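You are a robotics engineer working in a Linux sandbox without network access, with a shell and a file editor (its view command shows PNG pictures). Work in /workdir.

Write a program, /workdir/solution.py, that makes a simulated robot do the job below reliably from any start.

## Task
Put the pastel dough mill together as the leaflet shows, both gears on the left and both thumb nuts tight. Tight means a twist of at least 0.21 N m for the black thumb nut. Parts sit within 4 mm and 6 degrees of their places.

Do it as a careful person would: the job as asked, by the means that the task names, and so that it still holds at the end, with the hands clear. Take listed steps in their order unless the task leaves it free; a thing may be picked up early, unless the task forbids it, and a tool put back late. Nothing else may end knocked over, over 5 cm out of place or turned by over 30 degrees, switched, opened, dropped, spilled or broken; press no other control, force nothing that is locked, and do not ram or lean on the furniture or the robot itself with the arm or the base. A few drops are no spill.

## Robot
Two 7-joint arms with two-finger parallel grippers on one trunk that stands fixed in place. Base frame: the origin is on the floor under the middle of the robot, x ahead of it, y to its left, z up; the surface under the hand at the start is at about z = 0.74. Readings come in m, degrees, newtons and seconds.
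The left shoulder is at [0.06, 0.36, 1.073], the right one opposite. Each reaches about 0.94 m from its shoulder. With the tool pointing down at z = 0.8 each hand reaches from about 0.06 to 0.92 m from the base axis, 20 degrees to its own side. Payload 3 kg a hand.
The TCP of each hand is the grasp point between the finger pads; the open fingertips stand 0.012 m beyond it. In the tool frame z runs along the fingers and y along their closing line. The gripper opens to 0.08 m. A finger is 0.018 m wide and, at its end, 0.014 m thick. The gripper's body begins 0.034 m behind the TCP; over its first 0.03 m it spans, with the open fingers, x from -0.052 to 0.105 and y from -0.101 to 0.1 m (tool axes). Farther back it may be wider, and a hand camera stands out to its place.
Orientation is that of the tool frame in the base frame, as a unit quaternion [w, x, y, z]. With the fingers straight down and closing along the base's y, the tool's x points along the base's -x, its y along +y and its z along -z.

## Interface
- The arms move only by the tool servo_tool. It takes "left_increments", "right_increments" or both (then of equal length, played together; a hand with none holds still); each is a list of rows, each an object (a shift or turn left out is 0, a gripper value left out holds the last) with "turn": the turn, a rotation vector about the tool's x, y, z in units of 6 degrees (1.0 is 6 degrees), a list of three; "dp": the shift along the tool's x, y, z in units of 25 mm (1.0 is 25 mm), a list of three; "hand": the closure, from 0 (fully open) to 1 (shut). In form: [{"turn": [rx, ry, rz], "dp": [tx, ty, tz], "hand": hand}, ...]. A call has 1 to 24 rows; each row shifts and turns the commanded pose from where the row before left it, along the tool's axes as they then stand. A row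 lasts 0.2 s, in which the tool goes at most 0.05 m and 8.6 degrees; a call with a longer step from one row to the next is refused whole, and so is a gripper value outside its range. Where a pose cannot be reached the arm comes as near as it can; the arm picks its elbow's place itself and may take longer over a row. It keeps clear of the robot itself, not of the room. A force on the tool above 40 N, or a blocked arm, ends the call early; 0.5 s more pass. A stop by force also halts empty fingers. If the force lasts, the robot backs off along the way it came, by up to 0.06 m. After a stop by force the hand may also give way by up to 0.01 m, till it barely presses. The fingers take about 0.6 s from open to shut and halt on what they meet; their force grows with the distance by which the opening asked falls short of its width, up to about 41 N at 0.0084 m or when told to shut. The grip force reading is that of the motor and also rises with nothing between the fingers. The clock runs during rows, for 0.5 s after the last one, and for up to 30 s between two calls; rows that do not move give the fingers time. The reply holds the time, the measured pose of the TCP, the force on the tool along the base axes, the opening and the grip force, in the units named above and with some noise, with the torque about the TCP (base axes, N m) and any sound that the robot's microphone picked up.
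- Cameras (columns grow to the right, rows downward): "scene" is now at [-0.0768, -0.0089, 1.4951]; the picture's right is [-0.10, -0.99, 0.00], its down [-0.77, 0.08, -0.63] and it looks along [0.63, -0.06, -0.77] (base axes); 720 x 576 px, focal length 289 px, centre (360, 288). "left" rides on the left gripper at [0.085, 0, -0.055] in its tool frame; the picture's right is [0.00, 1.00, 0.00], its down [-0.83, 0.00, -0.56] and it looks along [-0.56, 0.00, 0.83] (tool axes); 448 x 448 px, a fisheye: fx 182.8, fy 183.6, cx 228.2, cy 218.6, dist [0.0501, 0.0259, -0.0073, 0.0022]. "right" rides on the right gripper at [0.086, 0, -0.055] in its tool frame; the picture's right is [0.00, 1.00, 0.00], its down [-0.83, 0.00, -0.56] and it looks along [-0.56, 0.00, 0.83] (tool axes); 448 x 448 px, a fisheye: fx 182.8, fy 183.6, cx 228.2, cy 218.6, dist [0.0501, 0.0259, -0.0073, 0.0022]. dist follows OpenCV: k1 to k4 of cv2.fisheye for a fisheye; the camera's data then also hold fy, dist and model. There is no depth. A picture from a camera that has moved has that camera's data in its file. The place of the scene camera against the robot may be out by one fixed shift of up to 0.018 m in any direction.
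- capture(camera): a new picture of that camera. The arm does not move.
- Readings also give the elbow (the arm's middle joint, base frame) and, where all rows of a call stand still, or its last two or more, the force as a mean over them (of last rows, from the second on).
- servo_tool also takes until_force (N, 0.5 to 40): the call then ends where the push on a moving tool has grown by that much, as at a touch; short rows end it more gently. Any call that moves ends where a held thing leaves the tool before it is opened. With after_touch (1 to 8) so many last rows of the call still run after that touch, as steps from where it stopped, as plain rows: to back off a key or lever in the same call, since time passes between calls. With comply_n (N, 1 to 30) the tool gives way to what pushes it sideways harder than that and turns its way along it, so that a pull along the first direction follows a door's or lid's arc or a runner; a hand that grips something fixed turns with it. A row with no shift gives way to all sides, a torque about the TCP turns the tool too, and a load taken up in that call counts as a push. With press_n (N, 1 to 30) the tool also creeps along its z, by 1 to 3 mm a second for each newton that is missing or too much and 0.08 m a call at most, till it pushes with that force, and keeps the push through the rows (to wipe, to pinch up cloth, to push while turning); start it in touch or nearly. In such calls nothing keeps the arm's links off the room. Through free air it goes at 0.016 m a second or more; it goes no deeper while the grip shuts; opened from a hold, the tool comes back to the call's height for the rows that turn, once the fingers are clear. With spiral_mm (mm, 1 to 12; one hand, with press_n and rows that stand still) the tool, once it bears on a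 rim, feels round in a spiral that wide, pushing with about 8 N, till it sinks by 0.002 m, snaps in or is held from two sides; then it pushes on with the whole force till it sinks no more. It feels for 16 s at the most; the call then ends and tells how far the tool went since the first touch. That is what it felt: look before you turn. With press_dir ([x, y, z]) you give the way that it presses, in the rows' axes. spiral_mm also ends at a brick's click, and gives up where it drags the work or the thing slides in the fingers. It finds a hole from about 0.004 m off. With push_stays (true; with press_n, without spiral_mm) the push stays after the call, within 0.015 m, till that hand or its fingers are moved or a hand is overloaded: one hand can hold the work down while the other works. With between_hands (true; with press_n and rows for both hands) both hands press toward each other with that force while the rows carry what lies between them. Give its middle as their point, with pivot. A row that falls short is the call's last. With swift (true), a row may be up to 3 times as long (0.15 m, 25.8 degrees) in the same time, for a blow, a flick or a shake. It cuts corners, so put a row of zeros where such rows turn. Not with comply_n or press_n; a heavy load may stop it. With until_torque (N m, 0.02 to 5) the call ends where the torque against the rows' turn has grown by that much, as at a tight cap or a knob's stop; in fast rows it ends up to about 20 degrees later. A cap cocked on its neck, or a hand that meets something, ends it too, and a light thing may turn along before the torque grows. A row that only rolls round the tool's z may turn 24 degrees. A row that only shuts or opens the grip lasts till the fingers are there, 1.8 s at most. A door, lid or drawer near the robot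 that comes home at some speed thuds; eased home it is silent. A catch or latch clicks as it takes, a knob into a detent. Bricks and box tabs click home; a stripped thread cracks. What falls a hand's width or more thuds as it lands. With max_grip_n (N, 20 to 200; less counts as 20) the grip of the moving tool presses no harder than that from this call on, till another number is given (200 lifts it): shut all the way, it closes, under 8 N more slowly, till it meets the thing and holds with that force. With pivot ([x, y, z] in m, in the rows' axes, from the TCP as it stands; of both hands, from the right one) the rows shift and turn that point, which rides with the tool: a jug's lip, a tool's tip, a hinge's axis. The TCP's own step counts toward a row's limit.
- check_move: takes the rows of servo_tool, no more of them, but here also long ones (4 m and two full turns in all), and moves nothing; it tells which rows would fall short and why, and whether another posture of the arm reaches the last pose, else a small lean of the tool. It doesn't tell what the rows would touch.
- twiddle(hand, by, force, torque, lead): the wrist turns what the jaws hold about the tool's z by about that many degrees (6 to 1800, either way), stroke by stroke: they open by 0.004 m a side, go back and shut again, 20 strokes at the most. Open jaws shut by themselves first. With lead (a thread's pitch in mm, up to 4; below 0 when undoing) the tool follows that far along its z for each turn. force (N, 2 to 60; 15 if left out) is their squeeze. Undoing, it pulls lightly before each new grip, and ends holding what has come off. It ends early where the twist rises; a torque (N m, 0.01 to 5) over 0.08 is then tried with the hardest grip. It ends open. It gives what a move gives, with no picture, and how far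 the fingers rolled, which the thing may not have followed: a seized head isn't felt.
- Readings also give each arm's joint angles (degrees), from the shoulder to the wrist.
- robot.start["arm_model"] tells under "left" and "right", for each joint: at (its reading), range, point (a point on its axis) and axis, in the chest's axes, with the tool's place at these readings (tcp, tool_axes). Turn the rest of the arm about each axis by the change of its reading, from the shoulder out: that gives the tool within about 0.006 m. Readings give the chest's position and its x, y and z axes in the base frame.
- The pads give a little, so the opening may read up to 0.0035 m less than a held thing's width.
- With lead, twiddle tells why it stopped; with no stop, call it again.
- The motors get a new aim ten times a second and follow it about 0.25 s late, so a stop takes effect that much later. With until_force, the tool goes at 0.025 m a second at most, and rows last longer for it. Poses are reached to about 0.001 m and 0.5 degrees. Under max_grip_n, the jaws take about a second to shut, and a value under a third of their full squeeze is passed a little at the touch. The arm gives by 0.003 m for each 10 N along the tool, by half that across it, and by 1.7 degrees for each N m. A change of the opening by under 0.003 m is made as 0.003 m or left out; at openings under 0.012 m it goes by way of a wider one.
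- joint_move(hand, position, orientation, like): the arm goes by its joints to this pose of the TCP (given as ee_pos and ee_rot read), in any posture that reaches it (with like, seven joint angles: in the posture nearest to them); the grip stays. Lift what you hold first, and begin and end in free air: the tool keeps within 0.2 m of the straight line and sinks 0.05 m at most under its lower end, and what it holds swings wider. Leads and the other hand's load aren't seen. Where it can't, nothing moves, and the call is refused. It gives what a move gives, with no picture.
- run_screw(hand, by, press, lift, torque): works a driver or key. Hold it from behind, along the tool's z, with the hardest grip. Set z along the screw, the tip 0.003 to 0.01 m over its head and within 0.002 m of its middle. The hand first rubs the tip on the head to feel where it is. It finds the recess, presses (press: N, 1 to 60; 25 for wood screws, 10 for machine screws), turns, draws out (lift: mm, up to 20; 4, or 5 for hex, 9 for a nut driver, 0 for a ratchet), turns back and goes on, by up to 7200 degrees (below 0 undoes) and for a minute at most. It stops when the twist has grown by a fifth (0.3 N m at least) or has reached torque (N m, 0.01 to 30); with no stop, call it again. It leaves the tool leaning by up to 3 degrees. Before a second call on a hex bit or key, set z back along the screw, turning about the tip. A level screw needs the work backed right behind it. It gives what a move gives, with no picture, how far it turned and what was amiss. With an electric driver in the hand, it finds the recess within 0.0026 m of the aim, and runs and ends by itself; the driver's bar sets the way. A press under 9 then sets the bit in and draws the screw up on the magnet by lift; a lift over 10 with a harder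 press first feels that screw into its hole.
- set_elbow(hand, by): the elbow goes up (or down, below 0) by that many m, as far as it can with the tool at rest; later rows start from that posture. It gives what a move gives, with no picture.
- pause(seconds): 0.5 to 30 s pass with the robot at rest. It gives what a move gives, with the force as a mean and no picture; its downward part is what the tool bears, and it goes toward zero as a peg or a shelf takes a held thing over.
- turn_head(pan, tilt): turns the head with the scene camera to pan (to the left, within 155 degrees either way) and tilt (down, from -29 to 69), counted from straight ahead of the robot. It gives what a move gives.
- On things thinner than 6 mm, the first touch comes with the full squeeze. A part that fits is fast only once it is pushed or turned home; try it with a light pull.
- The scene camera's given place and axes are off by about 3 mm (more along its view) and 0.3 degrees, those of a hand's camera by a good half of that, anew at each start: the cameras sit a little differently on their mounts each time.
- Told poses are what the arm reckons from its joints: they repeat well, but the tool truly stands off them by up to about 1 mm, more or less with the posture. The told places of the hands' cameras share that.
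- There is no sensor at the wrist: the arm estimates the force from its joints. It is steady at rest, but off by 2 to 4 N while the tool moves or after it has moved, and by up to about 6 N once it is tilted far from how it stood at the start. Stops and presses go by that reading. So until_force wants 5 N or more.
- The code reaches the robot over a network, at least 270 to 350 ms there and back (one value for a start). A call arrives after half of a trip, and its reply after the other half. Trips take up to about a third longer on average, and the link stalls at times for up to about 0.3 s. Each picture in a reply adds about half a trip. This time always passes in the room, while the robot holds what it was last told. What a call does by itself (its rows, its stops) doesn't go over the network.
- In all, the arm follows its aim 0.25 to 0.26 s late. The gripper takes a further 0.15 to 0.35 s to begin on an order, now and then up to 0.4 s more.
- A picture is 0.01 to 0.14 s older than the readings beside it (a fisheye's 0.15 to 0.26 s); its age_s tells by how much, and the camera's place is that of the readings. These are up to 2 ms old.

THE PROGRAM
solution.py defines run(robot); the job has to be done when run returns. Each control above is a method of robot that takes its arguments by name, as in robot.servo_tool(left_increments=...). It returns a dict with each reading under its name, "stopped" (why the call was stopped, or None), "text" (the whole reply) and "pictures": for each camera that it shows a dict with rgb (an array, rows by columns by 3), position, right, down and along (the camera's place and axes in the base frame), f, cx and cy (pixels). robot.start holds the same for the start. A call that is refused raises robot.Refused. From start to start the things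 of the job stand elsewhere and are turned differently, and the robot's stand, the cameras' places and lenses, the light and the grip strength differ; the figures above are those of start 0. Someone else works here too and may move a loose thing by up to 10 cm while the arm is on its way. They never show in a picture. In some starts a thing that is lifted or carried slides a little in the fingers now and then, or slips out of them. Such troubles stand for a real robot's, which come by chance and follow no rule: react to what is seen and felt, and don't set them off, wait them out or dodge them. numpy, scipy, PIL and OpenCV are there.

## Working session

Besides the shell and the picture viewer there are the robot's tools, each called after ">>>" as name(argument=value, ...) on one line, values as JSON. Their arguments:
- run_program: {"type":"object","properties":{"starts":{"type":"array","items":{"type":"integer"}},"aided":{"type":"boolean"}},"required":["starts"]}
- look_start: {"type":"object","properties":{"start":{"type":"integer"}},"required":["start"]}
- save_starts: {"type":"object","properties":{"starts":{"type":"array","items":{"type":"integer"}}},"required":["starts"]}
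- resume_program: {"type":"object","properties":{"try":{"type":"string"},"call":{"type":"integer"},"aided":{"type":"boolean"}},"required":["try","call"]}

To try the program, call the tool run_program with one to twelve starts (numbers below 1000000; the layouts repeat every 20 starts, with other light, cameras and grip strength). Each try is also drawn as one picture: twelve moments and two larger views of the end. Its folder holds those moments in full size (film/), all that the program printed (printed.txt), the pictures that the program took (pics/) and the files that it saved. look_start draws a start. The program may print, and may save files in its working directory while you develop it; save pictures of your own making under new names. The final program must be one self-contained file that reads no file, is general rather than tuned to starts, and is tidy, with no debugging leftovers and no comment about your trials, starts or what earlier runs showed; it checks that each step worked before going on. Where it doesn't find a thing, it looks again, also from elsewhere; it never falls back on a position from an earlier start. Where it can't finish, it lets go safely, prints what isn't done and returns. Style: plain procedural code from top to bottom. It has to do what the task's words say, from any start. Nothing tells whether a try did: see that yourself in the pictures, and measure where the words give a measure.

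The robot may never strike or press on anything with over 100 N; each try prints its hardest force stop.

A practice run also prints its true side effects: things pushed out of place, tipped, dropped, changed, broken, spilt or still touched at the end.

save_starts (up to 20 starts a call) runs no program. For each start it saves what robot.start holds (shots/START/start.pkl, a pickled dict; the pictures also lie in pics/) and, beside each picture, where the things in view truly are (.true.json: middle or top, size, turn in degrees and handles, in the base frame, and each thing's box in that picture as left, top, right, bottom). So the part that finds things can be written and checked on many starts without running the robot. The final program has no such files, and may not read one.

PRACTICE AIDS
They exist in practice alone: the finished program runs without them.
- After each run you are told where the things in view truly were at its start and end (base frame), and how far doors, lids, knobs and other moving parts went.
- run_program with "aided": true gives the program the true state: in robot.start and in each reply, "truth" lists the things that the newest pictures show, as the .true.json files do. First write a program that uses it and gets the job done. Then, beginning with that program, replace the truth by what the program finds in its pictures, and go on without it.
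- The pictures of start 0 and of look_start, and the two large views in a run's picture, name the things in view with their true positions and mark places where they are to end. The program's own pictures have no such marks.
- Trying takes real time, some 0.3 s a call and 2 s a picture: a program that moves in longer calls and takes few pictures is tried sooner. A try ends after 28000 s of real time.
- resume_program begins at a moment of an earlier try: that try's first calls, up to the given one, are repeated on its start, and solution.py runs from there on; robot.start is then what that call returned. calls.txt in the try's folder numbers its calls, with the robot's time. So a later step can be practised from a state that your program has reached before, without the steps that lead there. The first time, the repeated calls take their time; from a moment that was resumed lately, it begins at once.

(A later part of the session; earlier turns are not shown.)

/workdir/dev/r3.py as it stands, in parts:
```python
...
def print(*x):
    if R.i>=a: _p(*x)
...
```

>>> run_program(starts=[173,174,175,176,177,178,179,180,181,182,183,184])

```text
start 173: the program ran to its end; ended at 1324 s after 477 calls; force stops 0; side effects: none; picture: runs/067_start173/film.png
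truly, at the start (base frame, m): flour pan middle [0.507, 0.357, 0.751], turned 90.0 degrees; bottom bearing middle [0.686, -0.1, 0.751], turned 62.0 degrees; bottom bearing middle [0.363, 0.146, 0.751], turned 68.0 degrees; hand wheel roller middle [0.67, -0.267, 0.769], turned 75.0 degrees; spacer block middle [0.557, 0.186, 0.761], turned 114.0 degrees; spacer block middle [0.531, 0.105, 0.761], turned 158.0 degrees; plain roller middle [0.466, -0.322, 0.78], turned -81.0 degrees; top bearing middle [0.339, 0.05, 0.761], turned 14.0 degrees; top bearing middle [0.643, 0.068, 0.761], turned 53.0 degrees; top plate middle [0.419, -0.05, 0.758], turned -100.0 degrees; black thumb nut middle [0.39, -0.355, 0.752], turned -52.0 degrees; black thumb nut middle [0.369, -0.436, 0.752], turned -137.0 degrees; leaflet middle [0.801, 0.213, 0.873], turned -92.0 degrees; roller rest middle [0.506, -0.322, 0.761], turned -81.0 degrees
truly, at the end (base frame, m): flour pan middle [0.558, -0.1, 0.759], turned 91.0 degrees; bottom bearing middle [0.558, -0.175, 0.791], turned 90.0 degrees; hand wheel roller middle [0.558, -0.117, 0.802], turned -90.0 degrees; spacer block middle [0.558, -0.175, 0.823], turned 90.0 degrees; spacer block middle [0.558, -0.025, 0.823], turned -90.0 degrees; plain roller middle [0.558, -0.094, 0.844], turned -90.0 degrees; top bearing middle [0.558, -0.175, 0.865], turned -91.0 degrees; top bearing middle [0.558, -0.025, 0.865], turned -90.0 degrees; top plate middle [0.558, -0.1, 0.872], turned -90.0 degrees; black thumb nut middle [0.536, -0.025, 0.888], turned 120.0 degrees; black thumb nut middle [0.58, -0.175, 0.888], turned -89.0 degrees
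The thumb nut bears a twist of 0.55 N m.
The thumb nut bears a twist of 0.51 N m.
The mill is together.

start 174: the program ran to its end; ended at 1976 s after 747 calls; force stops 0; side effects: none; picture: runs/067_start174/film.png
truly, at the start (base frame, m): flour pan middle [0.61, -0.112, 0.751], turned -175.0 degrees; bottom bearing middle [0.391, 0.323, 0.751], turned -105.0 degrees; bottom bearing middle [0.403, 0.215, 0.751], turned -77.0 degrees; hand wheel roller middle [0.597, -0.298, 0.769], turned -106.0 degrees; spacer block middle [0.485, 0.251, 0.761], turned 8.0 degrees; spacer block middle [0.382, 0.104, 0.761], turned -87.0 degrees; plain roller middle [0.388, -0.278, 0.78], turned -78.0 degrees; top bearing middle [0.457, 0.3, 0.761], turned 75.0 degrees; top bearing middle [0.563, 0.317, 0.761], turned 136.0 degrees; top plate middle [0.301, -0.029, 0.758], turned -76.0 degrees; black thumb nut middle [0.296, -0.268, 0.752], turned -163.0 degrees; black thumb nut middle [0.266, -0.344, 0.752], turned -151.0 degrees; leaflet middle [0.712, 0.261, 0.873], turned -89.0 degrees; roller rest middle [0.429, -0.276, 0.761], turned -78.0 degrees
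truly, at the end (base frame, m): flour pan middle [0.459, -0.051, 0.759], turned 90.0 degrees; hand wheel roller middle [0.458, -0.067, 0.802], turned -90.0 degrees; spacer block middle [0.458, -0.125, 0.823], turned 90.0 degrees; spacer block middle [0.458, 0.025, 0.823], turned 90.0 degrees; plain roller middle [0.458, -0.043, 0.844], turned -90.0 degrees; top bearing middle [0.458, 0.025, 0.865], turned 90.0 degrees; top bearing middle [0.458, -0.125, 0.865], turned 91.0 degrees; top plate middle [0.458, -0.051, 0.872], turned -90.0 degrees; black thumb nut middle [0.436, 0.025, 0.888], turned -25.0 degrees; black thumb nut middle [0.48, -0.125, 0.888], turned -97.0 degrees
At 184 s, the bottom bearing slipped out of the fingers.
At 238 s, the bottom bearing slipped out of the fingers.
At 337 s, no bottom bearing could be got hold of as it lay.
At 395 s, the bottom bearing slipped out of the fingers.
At 459 s, no bottom bearing could be got hold of as it lay.
At 527 s, the bottom bearing slipped out of the fingers.
At 597 s, the bottom bearing slipped out of the fingers.
At 646 s, the hand touched something on its way to the bottom bearing.
At 771 s, the plain roller slipped out of the fingers.
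The thumb nut bears a twist of 0.52 N m.
The thumb nut bears a twist of 0.41 N m.
The mill is together.

start 175: the program ran to its end; ended at 1217 s after 456 calls; force stops 0; side effects: none; picture: runs/067_start175/film.png
truly, at the start (base frame, m): flour pan middle [0.559, 0.28, 0.751], turned 174.0 degrees; bottom bearing middle [0.564, 0.111, 0.751], turned 130.0 degrees; bottom bearing middle [0.425, 0.214, 0.751], turned -146.0 degrees; hand wheel roller middle [0.722, -0.333, 0.773], turned -155.0 degrees; spacer block middle [0.673, 0.204, 0.761], turned -132.0 degrees; spacer block middle [0.361, 0.284, 0.761], turned -46.0 degrees; plain roller middle [0.562, -0.374, 0.78], turned -69.0 degrees; top bearing middle [0.463, 0.116, 0.761], turned -46.0 degrees; top bearing middle [0.395, 0.126, 0.761], turned 110.0 degrees; top plate middle [0.39, -0.059, 0.758], turned -80.0 degrees; black thumb nut middle [0.45, -0.233, 0.752], turned -92.0 degrees; black thumb nut middle [0.432, -0.42, 0.752], turned -24.0 degrees; roller rest middle [0.602, -0.366, 0.761], turned -69.0 degrees; leaflet middle [0.898, 0.19, 0.873], turned -94.0 degrees; wooden rest middle [0.39, -0.059, 0.747], turned -80.0 degrees
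truly, at the end (base frame, m): flour pan middle [0.558, -0.05, 0.759], turned 91.0 degrees; bottom bearing middle [0.558, 0.025, 0.791], turned 90.0 degrees; bottom bearing middle [0.558, -0.125, 0.791], turned -90.0 degrees; hand wheel roller middle [0.558, -0.067, 0.802], turned -90.0 degrees; spacer block middle [0.558, 0.025, 0.823], turned 90.0 degrees; spacer block middle [0.558, -0.125, 0.823], turned -90.0 degrees; plain roller middle [0.558, -0.042, 0.844], turned -90.0 degrees; top bearing middle [0.558, 0.025, 0.865], turned -90.0 degrees; top bearing middle [0.558, -0.125, 0.865], turned -90.0 degrees; top plate middle [0.559, -0.05, 0.872], turned -90.0 degrees; black thumb nut middle [0.536, 0.025, 0.888], turned 75.0 degrees; black thumb nut middle [0.58, -0.125, 0.888], turned 120.0 degrees
The thumb nut bears a twist of 0.68 N m.
The thumb nut bears a twist of 0.38 N m.
The mill is together.

start 176: the program ran to its end; ended at 1445 s after 531 calls; force stops 0; side effects: none; picture: runs/067_start176/film.png
truly, at the start (base frame, m): flour pan middle [0.577, 0.296, 0.751], turned 121.0 degrees; bottom bearing middle [0.386, 0.368, 0.751], turned -107.0 degrees; bottom bearing middle [0.448, 0.443, 0.751], turned 163.0 degrees; hand wheel roller middle [0.561, 0.051, 0.769], turned 94.0 degrees; spacer block middle [0.313, 0.28, 0.761], turned -45.0 degrees; spacer block middle [0.374, 0.285, 0.761], turned -132.0 degrees; plain roller middle [0.42, -0.243, 0.78], turned -91.0 degrees; top bearing middle [0.317, 0.23, 0.761], turned -75.0 degrees; top bearing middle [0.334, 0.436, 0.761], turned 73.0 degrees; top plate middle [0.307, 0.036, 0.758], turned -109.0 degrees; black thumb nut middle [0.264, -0.154, 0.752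], turned 116.0 degrees; black thumb nut middle [0.304, -0.224, 0.752], turned 50.0 degrees; roller rest middle [0.46, -0.25, 0.761], turned -91.0 degrees; leaflet middle [0.756, 0.342, 0.873], turned -91.0 degrees
truly, at the end (base frame, m): flour pan middle [0.459, 0.049, 0.759], turned 90.0 degrees; bottom bearing middle [0.458, -0.025, 0.791], turned 90.0 degrees; hand wheel roller middle [0.458, 0.033, 0.802], turned -90.0 degrees; spacer block middle [0.458, -0.025, 0.823], turned -89.0 degrees; plain roller middle [0.458, 0.057, 0.844], turned -90.0 degrees; top bearing middle [0.458, 0.125, 0.865], turned -90.0 degrees; top bearing middle [0.458, -0.025, 0.865], turned -90.0 degrees; top plate middle [0.457, 0.05, 0.872], turned -90.0 degrees; black thumb nut middle [0.436, 0.125, 0.888], turned -27.0 degrees; black thumb nut middle [0.48, -0.025, 0.888], turned -104.0 degrees
At 360 s, the hand wheel roller slipped out of the fingers.
At 530 s, the spacer block slipped out of the fingers.
The thumb nut bears a twist of 0.45 N m.
The thumb nut bears a twist of 0.49 N m.
The mill is together.

start 177: the program ran to its end; ended at 1369 s after 506 calls; force stops 0; side effects: none; picture: runs/067_start177/film.png
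truly, at the start (base frame, m): flour pan middle [0.75, 0.292, 0.751], turned -98.0 degrees; bottom bearing middle [0.609, 0.272, 0.751], turned 45.0 degrees; bottom bearing middle [0.426, 0.401, 0.751], turned -132.0 degrees; hand wheel roller middle [0.845, -0.111, 0.769], turned -44.0 degrees; spacer block middle [0.495, 0.327, 0.761], turned 85.0 degrees; spacer block middle [0.6, 0.456, 0.761], turned -77.0 degrees; plain roller middle [0.538, -0.13, 0.78], turned -90.0 degrees; top bearing middle [0.439, 0.25, 0.761], turned 110.0 degrees; top bearing middle [0.56, 0.33, 0.761], turned -30.0 degrees; top plate middle [0.454, 0.1, 0.758], turned -93.0 degrees; black thumb nut middle [0.456, -0.09, 0.752], turned -114.0 degrees; black thumb nut middle [0.456, -0.265, 0.752], turned -69.0 degrees; roller rest middle [0.578, -0.136, 0.761], turned -90.0 degrees; wooden rest middle [0.454, 0.1, 0.747], turned -93.0 degrees
truly, at the end (base frame, m): flour pan middle [0.608, 0.099, 0.759], turned -90.0 degrees; bottom bearing middle [0.608, 0.025, 0.791], turned -90.0 degrees; hand wheel roller middle [0.608, 0.083, 0.802], turned -90.0 degrees; spacer block middle [0.608, 0.175, 0.823], turned -90.0 degrees; spacer block middle [0.608, 0.025, 0.823], turned 90.0 degrees; plain roller middle [0.609, 0.108, 0.844], turned -90.0 degrees; top bearing middle [0.608, 0.025, 0.865], turned -89.0 degrees; top bearing middle [0.608, 0.175, 0.865], turned -91.0 degrees; top plate middle [0.608, 0.101, 0.872], turned -90.0 degrees; black thumb nut middle [0.586, 0.175, 0.888], turned 89.0 degrees; black thumb nut middle [0.63, 0.025, 0.888], turned 5.0 degrees
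At 164 s, the flour pan slipped out of the fingers.
At 324 s, not everything lies where it was seen.
The thumb nut bears a twist of 0.43 N m.
The thumb nut bears a twist of 0.49 N m.
The mill is together.

start 178: the program ran to its end; ended at 1276 s after 483 calls; force stops 0; side effects: none; picture: runs/067_start178/film.png
truly, at the start (base frame, m): flour pan middle [0.582, 0.177, 0.751], turned -120.0 degrees; bottom bearing middle [0.603, -0.11, 0.751], turned 123.0 degrees; bottom bearing middle [0.565, 0.002, 0.751], turned -71.0 degrees; hand wheel roller middle [0.676, -0.247, 0.769], turned -9.0 degrees; spacer block middle [0.474, 0.26, 0.761], turned 88.0 degrees; spacer block middle [0.345, 0.106, 0.761], turned 132.0 degrees; plain roller middle [0.401, -0.261, 0.78], turned -87.0 degrees; top bearing middle [0.342, 0.253, 0.761], turned 175.0 degrees; top bearing middle [0.409, 0.265, 0.761], turned -9.0 degrees; top plate middle [0.286, -0.035, 0.758], turned -110.0 degrees; black thumb nut middle [0.323, -0.254, 0.752], turned 86.0 degrees; black thumb nut middle [0.318, -0.381, 0.752], turned -91.0 degrees; leaflet middle [0.761, 0.239, 0.873], turned -93.0 degrees; roller rest middle [0.441, -0.265, 0.761], turned -87.0 degrees
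truly, at the end (base frame, m): flour pan middle [0.458, -0.05, 0.759], turned 90.0 degrees; bottom bearing middle [0.458, -0.125, 0.791], turned -90.0 degrees; hand wheel roller middle [0.459, -0.067, 0.802], turned -90.0 degrees; spacer block middle [0.458, -0.125, 0.823], turned 90.0 degrees; spacer block middle [0.458, 0.025, 0.823], turned -90.0 degrees; plain roller middle [0.458, -0.043, 0.844], turned -90.0 degrees; top bearing middle [0.458, -0.125, 0.865], turned -91.0 degrees; top bearing middle [0.458, 0.025, 0.865], turned -90.0 degrees; top plate middle [0.458, -0.05, 0.872], turned -90.0 degrees; black thumb nut middle [0.436, 0.025, 0.888], turned -155.0 degrees; black thumb nut middle [0.48, -0.125, 0.888], turned 88.0 degrees
The thumb nut bears a twist of 0.43 N m.
The thumb nut bears a twist of 0.44 N m.
The mill is together.

start 179: the program ran to its end; ended at 1390 s after 536 calls; force stops 0; side effects: none; picture: runs/067_start179/film.png
truly, at the start (base frame, m): flour pan middle [0.506, 0.134, 0.751], turned 176.0 degrees; bottom bearing middle [0.296, 0.331, 0.751], turned 144.0 degrees; bottom bearing middle [0.527, 0.38, 0.751], turned -39.0 degrees; hand wheel roller middle [0.604, -0.269, 0.78], turned -113.0 degrees; spacer block middle [0.571, -0.063, 0.761], turned 72.0 degrees; spacer block middle [0.456, 0.285, 0.761], turned -73.0 degrees; plain roller middle [0.54, -0.216, 0.78], turned -113.0 degrees; top bearing middle [0.252, 0.269, 0.761], turned 88.0 degrees; top bearing middle [0.26, 0.155, 0.761], turned 18.0 degrees; top plate middle [0.306, -0.002, 0.758], turned -61.0 degrees; black thumb nut middle [0.32, -0.182, 0.752], turned 175.0 degrees; black thumb nut middle [0.255, -0.331, 0.752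], turned 74.0 degrees; leaflet middle [0.737, 0.176, 0.873], turned -85.0 degrees; roller rest middle [0.574, -0.237, 0.761], turned -113.0 degrees
truly, at the end (base frame, m): flour pan middle [0.458, -0.049, 0.759], turned 90.0 degrees; hand wheel roller middle [0.458, -0.067, 0.802], turned -90.0 degrees; spacer block middle [0.458, 0.025, 0.823], turned 90.0 degrees; spacer block middle [0.458, -0.125, 0.823], turned 90.0 degrees; plain roller middle [0.458, -0.042, 0.844], turned -90.0 degrees; top bearing middle [0.458, -0.125, 0.865], turned -90.0 degrees; top bearing middle [0.458, 0.025, 0.865], turned -90.0 degrees; top plate middle [0.458, -0.05, 0.872], turned -90.0 degrees; black thumb nut middle [0.436, 0.025, 0.888], turned 23.0 degrees; black thumb nut middle [0.48, -0.125, 0.888], turned -168.0 degrees
At 161 s, the flour pan slipped out of the fingers.
At 212 s, the flour pan slipped out of the fingers.
The thumb nut bears a twist of 0.35 N m.
The thumb nut bears a twist of 0.33 N m.
The mill is together.

start 180: the program ran to its end; ended at 1310 s after 476 calls; force stops 0; side effects: none; picture: runs/067_start180/film.png
truly, at the start (base frame, m): flour pan middle [0.372, 0.304, 0.751], turned -85.0 degrees; bottom bearing middle [0.49, 0.195, 0.751], turned 35.0 degrees; bottom bearing middle [0.546, 0.167, 0.751], turned 28.0 degrees; hand wheel roller middle [0.667, -0.099, 0.769], turned 97.0 degrees; spacer block middle [0.401, 0.182, 0.761], turned -156.0 degrees; spacer block middle [0.521, 0.374, 0.761], turned -116.0 degrees; plain roller middle [0.471, -0.294, 0.78], turned -78.0 degrees; top bearing middle [0.632, 0.18, 0.761], turned -107.0 degrees; top bearing middle [0.599, 0.286, 0.761], turned 8.0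 degrees; top plate middle [0.429, -0.052, 0.758], turned -91.0 degrees; black thumb nut middle [0.391, -0.19, 0.752], turned -162.0 degrees; black thumb nut middle [0.369, -0.409, 0.752], turned -163.0 degrees; leaflet middle [0.797, 0.286, 0.873], turned -94.0 degrees; roller rest middle [0.512, -0.293, 0.761], turned -78.0 degrees
truly, at the end (base frame, m): flour pan middle [0.557, -0.049, 0.759], turned -90.0 degrees; bottom bearing middle [0.558, -0.125, 0.791], turned 89.0 degrees; bottom bearing middle [0.558, 0.025, 0.791], turned 90.0 degrees; hand wheel roller middle [0.558, -0.068, 0.802], turned -90.0 degrees; spacer block middle [0.558, 0.025, 0.823], turned -90.0 degrees; spacer block middle [0.558, -0.126, 0.823], turned 90.0 degrees; plain roller middle [0.558, -0.043, 0.844], turned -90.0 degrees; top bearing middle [0.558, 0.025, 0.865], turned 89.0 degrees; top bearing middle [0.558, -0.124, 0.865], turned -90.0 degrees; top plate middle [0.558, -0.051, 0.872], turned -90.0 degrees; black thumb nut middle [0.536, 0.025, 0.888], turned 52.0 degrees; black thumb nut middle [0.58, -0.125, 0.888], turned -91.0 degrees
At 375 s, the fingers did not get the spacer block as planned.
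The thumb nut bears a twist of 0.40 N m.
The thumb nut bears a twist of 0.30 N m.
The mill is together.

start 181: the program ran to its end; ended at 1341 s after 508 calls; force stops 0; side effects: none; picture: runs/067_start181/film.png
truly, at the start (base frame, m): flour pan middle [0.596, 0.276, 0.751], turned 98.0 degrees; bottom bearing middle [0.427, 0.25, 0.751], turned -124.0 degrees; bottom bearing middle [0.559, 0.123, 0.751], turned -72.0 degrees; hand wheel roller middle [0.747, -0.181, 0.769], turned 59.0 degrees; spacer block middle [0.724, -0.015, 0.761], turned -142.0 degrees; spacer block middle [0.618, 0.157, 0.761], turned 93.0 degrees; plain roller middle [0.543, -0.357, 0.78], turned -89.0 degrees; top bearing middle [0.516, 0.41, 0.761], turned 142.0 degrees; top bearing middle [0.5, 0.221, 0.761], turned 77.0 degrees; top plate middle [0.453, -0.076, 0.758], turned -84.0 degrees; black thumb nut middle [0.474, -0.219, 0.752], turned 86.0 degrees; black thumb nut middle [0.48, -0.31, 0.752], turned -69.0 degrees; roller rest middle [0.583, -0.363, 0.761], turned -89.0 degrees; wooden rest middle [0.453, -0.076, 0.747], turned -84.0 degrees; leaflet middle [0.955, 0.196, 0.873], turned -89.0 degrees
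truly, at the end (base frame, m): flour pan middle [0.608, -0.05, 0.759], turned 90.0 degrees; bottom bearing middle [0.608, -0.125, 0.791], turned -90.0 degrees; hand wheel roller middle [0.609, -0.067, 0.802], turned -90.0 degrees; spacer block middle [0.608, 0.025, 0.823], turned 90.0 degrees; spacer block middle [0.608, -0.125, 0.823], turned 90.0 degrees; plain roller middle [0.608, -0.043, 0.844], turned -90.0 degrees; top bearing middle [0.608, -0.125, 0.865], turned 90.0 degrees; top bearing middle [0.608, 0.024, 0.865], turned 90.0 degrees; top plate middle [0.608, -0.05, 0.872], turned -90.0 degrees; black thumb nut middle [0.586, 0.025, 0.888], turned -63.0 degrees; black thumb nut middle [0.63, -0.125, 0.888], turned -54.0 degrees
At 177 s, the fingers did not get the bottom bearing as planned.
The thumb nut bears a twist of 0.46 N m.
The thumb nut bears a twist of 0.40 N m.
The mill is together.

start 182: the program ran to its end; ended at 1395 s after 520 calls; force stops 0; side effects: none; picture: runs/067_start182/film.png
truly, at the start (base frame, m): flour pan middle [0.514, 0.334, 0.751], turned 178.0 degrees; bottom bearing middle [0.379, 0.086, 0.751], turned -148.0 degrees; bottom bearing middle [0.516, 0.177, 0.751], turned 80.0 degrees; hand wheel roller middle [0.679, -0.29, 0.773], turned 173.0 degrees; spacer block middle [0.611, 0.125, 0.761], turned 120.0 degrees; spacer block middle [0.331, 0.302, 0.761], turned -86.0 degrees; plain roller middle [0.516, -0.236, 0.78], turned -111.0 degrees; top bearing middle [0.501, 0.251, 0.761], turned 100.0 degrees; top bearing middle [0.313, 0.239, 0.761], turned -15.0 degrees; top plate middle [0.382, -0.119, 0.758], turned -85.0 degrees; black thumb nut middle [0.395, -0.254, 0.752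], turned 141.0 degrees; black thumb nut middle [0.307, -0.26, 0.752], turned 155.0 degrees; roller rest middle [0.551, -0.256, 0.761], turned -111.0 degrees; wooden rest middle [0.382, -0.119, 0.747], turned -85.0 degrees; leaflet middle [0.83, 0.277, 0.873], turned -84.0 degrees
truly, at the end (base frame, m): flour pan middle [0.507, 0.0, 0.759], turned 90.0 degrees; bottom bearing middle [0.508, -0.075, 0.791], turned 90.0 degrees; hand wheel roller middle [0.508, -0.017, 0.802], turned -90.0 degrees; spacer block middle [0.508, 0.075, 0.823], turned 90.0 degrees; spacer block middle [0.508, -0.075, 0.823], turned -90.0 degrees; plain roller middle [0.508, 0.007, 0.844], turned -90.0 degrees; top bearing middle [0.508, 0.074, 0.865], turned -90.0 degrees; top bearing middle [0.508, -0.075, 0.865], turned 90.0 degrees; top plate middle [0.508, 0.001, 0.872], turned -90.0 degrees; black thumb nut middle [0.486, 0.075, 0.888], turned -174.0 degrees; black thumb nut middle [0.53, -0.075, 0.888], turned -14.0 degrees
At 786 s, the top plate slipped out of the fingers.
The thumb nut bears a twist of 0.56 N m.
The thumb nut bears a twist of 0.50 N m.
The mill is together.

start 183: the program ran to its end; ended at 1439 s after 544 calls; force stops 0; side effects: none; picture: runs/067_start183/film.png
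truly, at the start (base frame, m): flour pan middle [0.501, 0.368, 0.751], turned -82.0 degrees; bottom bearing middle [0.592, -0.118, 0.751], turned 179.0 degrees; bottom bearing middle [0.62, 0.282, 0.751], turned -67.0 degrees; hand wheel roller middle [0.609, -0.281, 0.777], turned 58.0 degrees; spacer block middle [0.33, 0.171, 0.761], turned -118.0 degrees; spacer block middle [0.511, 0.202, 0.761], turned 177.0 degrees; plain roller middle [0.453, -0.273, 0.78], turned -89.0 degrees; top bearing middle [0.652, -0.06, 0.761], turned 80.0 degrees; top bearing middle [0.437, 0.255, 0.761], turned 25.0 degrees; top plate middle [0.377, 0.039, 0.758], turned -81.0 degrees; black thumb nut middle [0.347, -0.161, 0.752], turned -141.0 degrees; black thumb nut middle [0.384, -0.284, 0.752], turned -55.0 degrees; roller rest middle [0.493, -0.279, 0.761], turned -89.0 degrees; leaflet middle [0.802, 0.208, 0.873], turned -91.0 degrees; wooden rest middle [0.377, 0.039, 0.747], turned -81.0 degrees
truly, at the end (base frame, m): flour pan middle [0.508, 0.001, 0.759], turned -91.0 degrees; bottom bearing middle [0.508, -0.075, 0.791], turned -90.0 degrees; hand wheel roller middle [0.509, -0.017, 0.802], turned -90.0 degrees; spacer block middle [0.508, -0.075, 0.823], turned -90.0 degrees; spacer block middle [0.508, 0.074, 0.823], turned 90.0 degrees; plain roller middle [0.508, 0.007, 0.844], turned -90.0 degrees; top bearing middle [0.508, -0.075, 0.865], turned 91.0 degrees; top bearing middle [0.508, 0.075, 0.865], turned 89.0 degrees; top plate middle [0.508, -0.001, 0.872], turned 90.0 degrees; black thumb nut middle [0.486, 0.075, 0.888], turned 19.0 degrees; black thumb nut middle [0.53, -0.075, 0.888], turned 75.0 degrees
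At 108 s, the fingers did not get the flour pan as planned.
The thumb nut bears a twist of 0.45 N m.
The thumb nut bears a twist of 0.29 N m.
The mill is together.

start 184: the program ran to its end; ended at 1243 s after 452 calls; force stops 0; side effects: none; picture: runs/067_start184/film.png
truly, at the start (base frame, m): flour pan middle [0.511, 0.312, 0.751], turned -130.0 degrees; bottom bearing middle [0.629, 0.053, 0.751], turned -97.0 degrees; bottom bearing middle [0.408, 0.21, 0.751], turned -28.0 degrees; hand wheel roller middle [0.677, -0.085, 0.769], turned 25.0 degrees; spacer block middle [0.285, -0.051, 0.761], turned 20.0 degrees; spacer block middle [0.627, 0.407, 0.761], turned -89.0 degrees; plain roller middle [0.431, -0.277, 0.78], turned -88.0 degrees; top bearing middle [0.344, 0.215, 0.761], turned 79.0 degrees; top bearing middle [0.337, 0.281, 0.761], turned 119.0 degrees; top plate middle [0.374, 0.045, 0.758], turned -108.0 degrees; black thumb nut middle [0.398, -0.144, 0.752], turned -172.0 degrees; black thumb nut middle [0.308, -0.134, 0.752], turned -136.0 degrees; roller rest middle [0.471, -0.282, 0.761], turned -88.0 degrees; leaflet middle [0.815, 0.24, 0.873], turned -97.0 degrees; wooden rest middle [0.374, 0.045, 0.747], turned -108.0 degrees
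truly, at the end (base frame, m): flour pan middle [0.508, 0.0, 0.759], turned 90.0 degrees; bottom bearing middle [0.508, -0.075, 0.791], turned 90.0 degrees; hand wheel roller middle [0.509, -0.017, 0.802], turned -90.0 degrees; spacer block middle [0.508, 0.075, 0.823], turned 90.0 degrees; spacer block middle [0.508, -0.075, 0.823], turned -90.0 degrees; plain roller middle [0.508, 0.007, 0.844], turned -90.0 degrees; top bearing middle [0.508, 0.075, 0.865], turned -89.0 degrees; top bearing middle [0.508, -0.075, 0.865], turned 90.0 degrees; top plate middle [0.508, 0.0, 0.872], turned -90.0 degrees; black thumb nut middle [0.486, 0.075, 0.888], turned 21.0 degrees; black thumb nut middle [0.53, -0.075, 0.888], turned 68.0 degrees
The thumb nut bears a twist of 0.32 N m.
The thumb nut bears a twist of 0.46 N m.
The mill is together.
```

```bash
cd /workdir; cmp solution.py runs/067_start184/solution.py && cmp solution.py old/solution_067.py && echo "same as run"; awk 'length>120' solution.py | wc -l; grep -nEi "pickle|open\(|truth|development|trial|debug|TODO|start [0-9]" solution.py; grep -n "print(" solution.py; cat runs/067_*/printed.txt | grep -E "^At" | sed -E 's/At [0-9]+ s, //; s/(flour pan|bottom bearing|hand wheel roller|plain roller|spacer block|top plate|top bearing|thumb nut)/X/' | sort | uniq -c; cat runs/067_*/printed.txt | grep -oE "twist of [0-9.]+" | sort | sed -n '1p;$p'
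python3 - <<'E'
import ast,re
s=open('/workdir/solution.py').read(); t=ast.parse(s)
names=[n.name for n in t.body if isinstance(n,(ast.FunctionDef,ast.ClassDef))]+[x.id for n in t.body if isinstance(n,ast.Assign) for g in n.targets for x in ast.walk(g) if isinstance(x,ast.Name)]
print('unused:',[n for n in names if len(re.findall(r'\b%s\b'%n,s))<2])
import cv2,glob,os,numpy as np
ims=[]
for st in (174,176):
    fs=sorted(glob.glob('/workdir/runs/067_start%d/pics/*.png'%st),key=lambda p:int(os.path.basename(p).split('_')[0]))
    ims.append(np.hstack([cv2.resize(cv2.imread(f)[::-1,::-1][90:390,74:374],(450,450),interpolation=cv2.INTER_CUBIC) for f in fs[-3:]]))
cv2.imwrite('/workdir/viz/end.png',np.vstack(ims))
E
```

```text
same as run
0
1529:            print('The thumb nut bears a twist of %.2f N m.' % twist)
1657:    print('At %.0f s, %s.' % (S.read['clock'], setback))
1707:    print('Not done: ' + ', '.join(step.kind for step in to_do) if to_do else 'The mill is together.')
      2 no X could be got hold of as it lay.
      1 not everything lies where it was seen.
     12 the X slipped out of the fingers.
      3 the fingers did not get the X as planned.
      1 the hand touched something on its way to the X.
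twist of 0.29
twist of 0.68
unused: ['run']
```

View /workdir/viz/end.png

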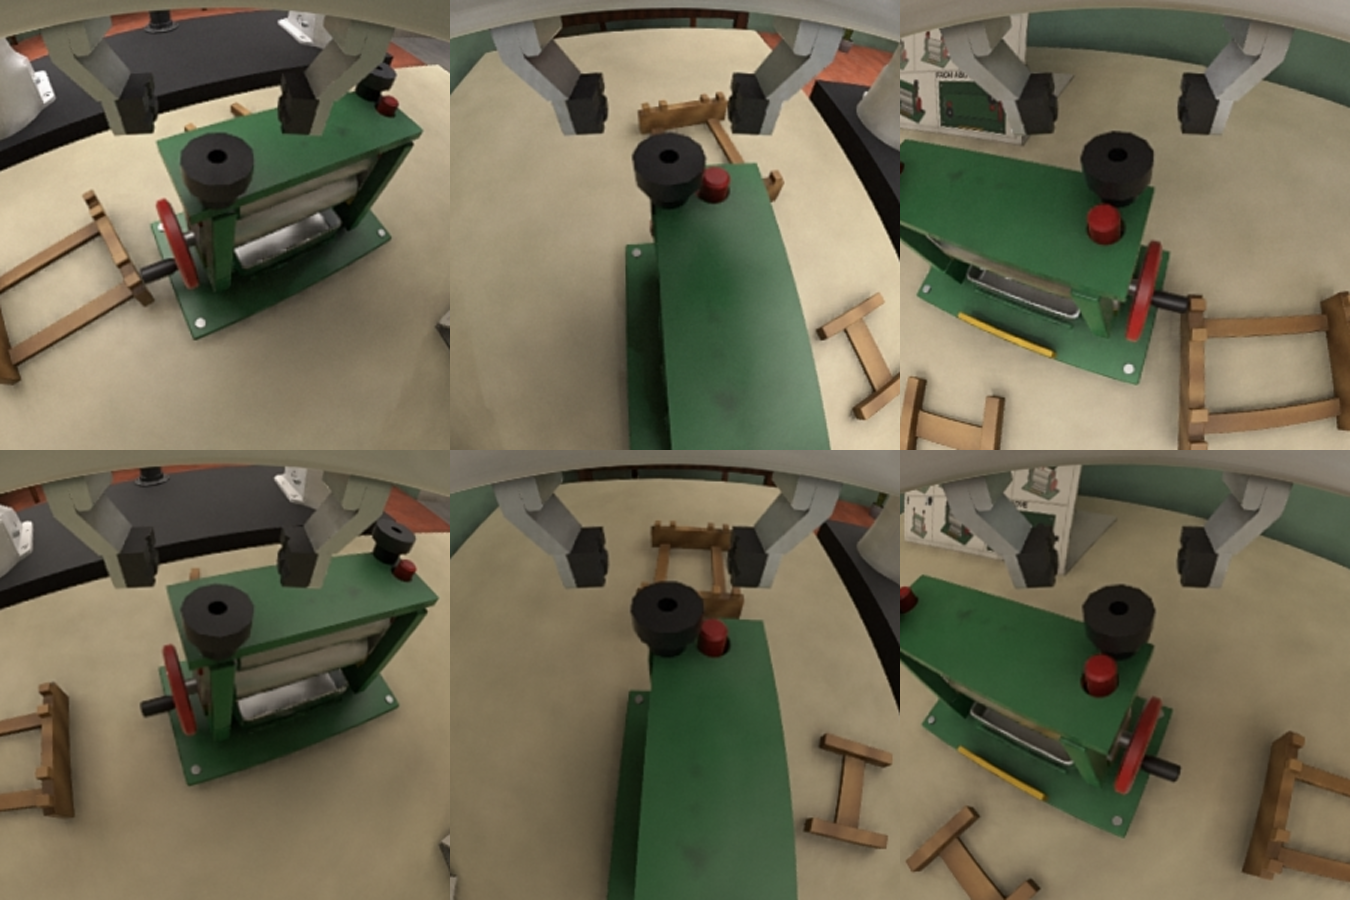

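View /workdir/runs/067_start176/film.png

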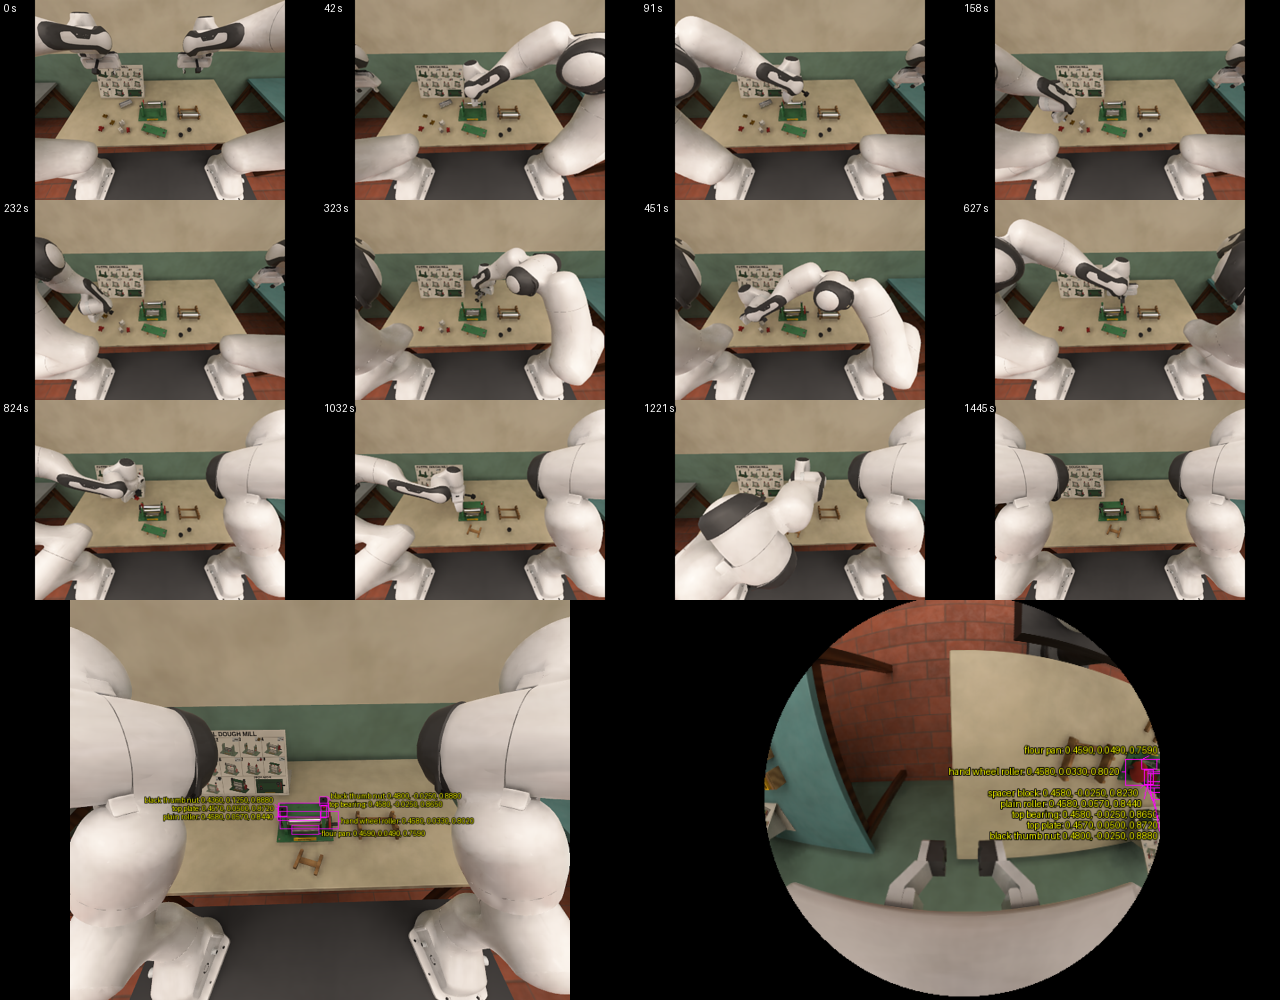

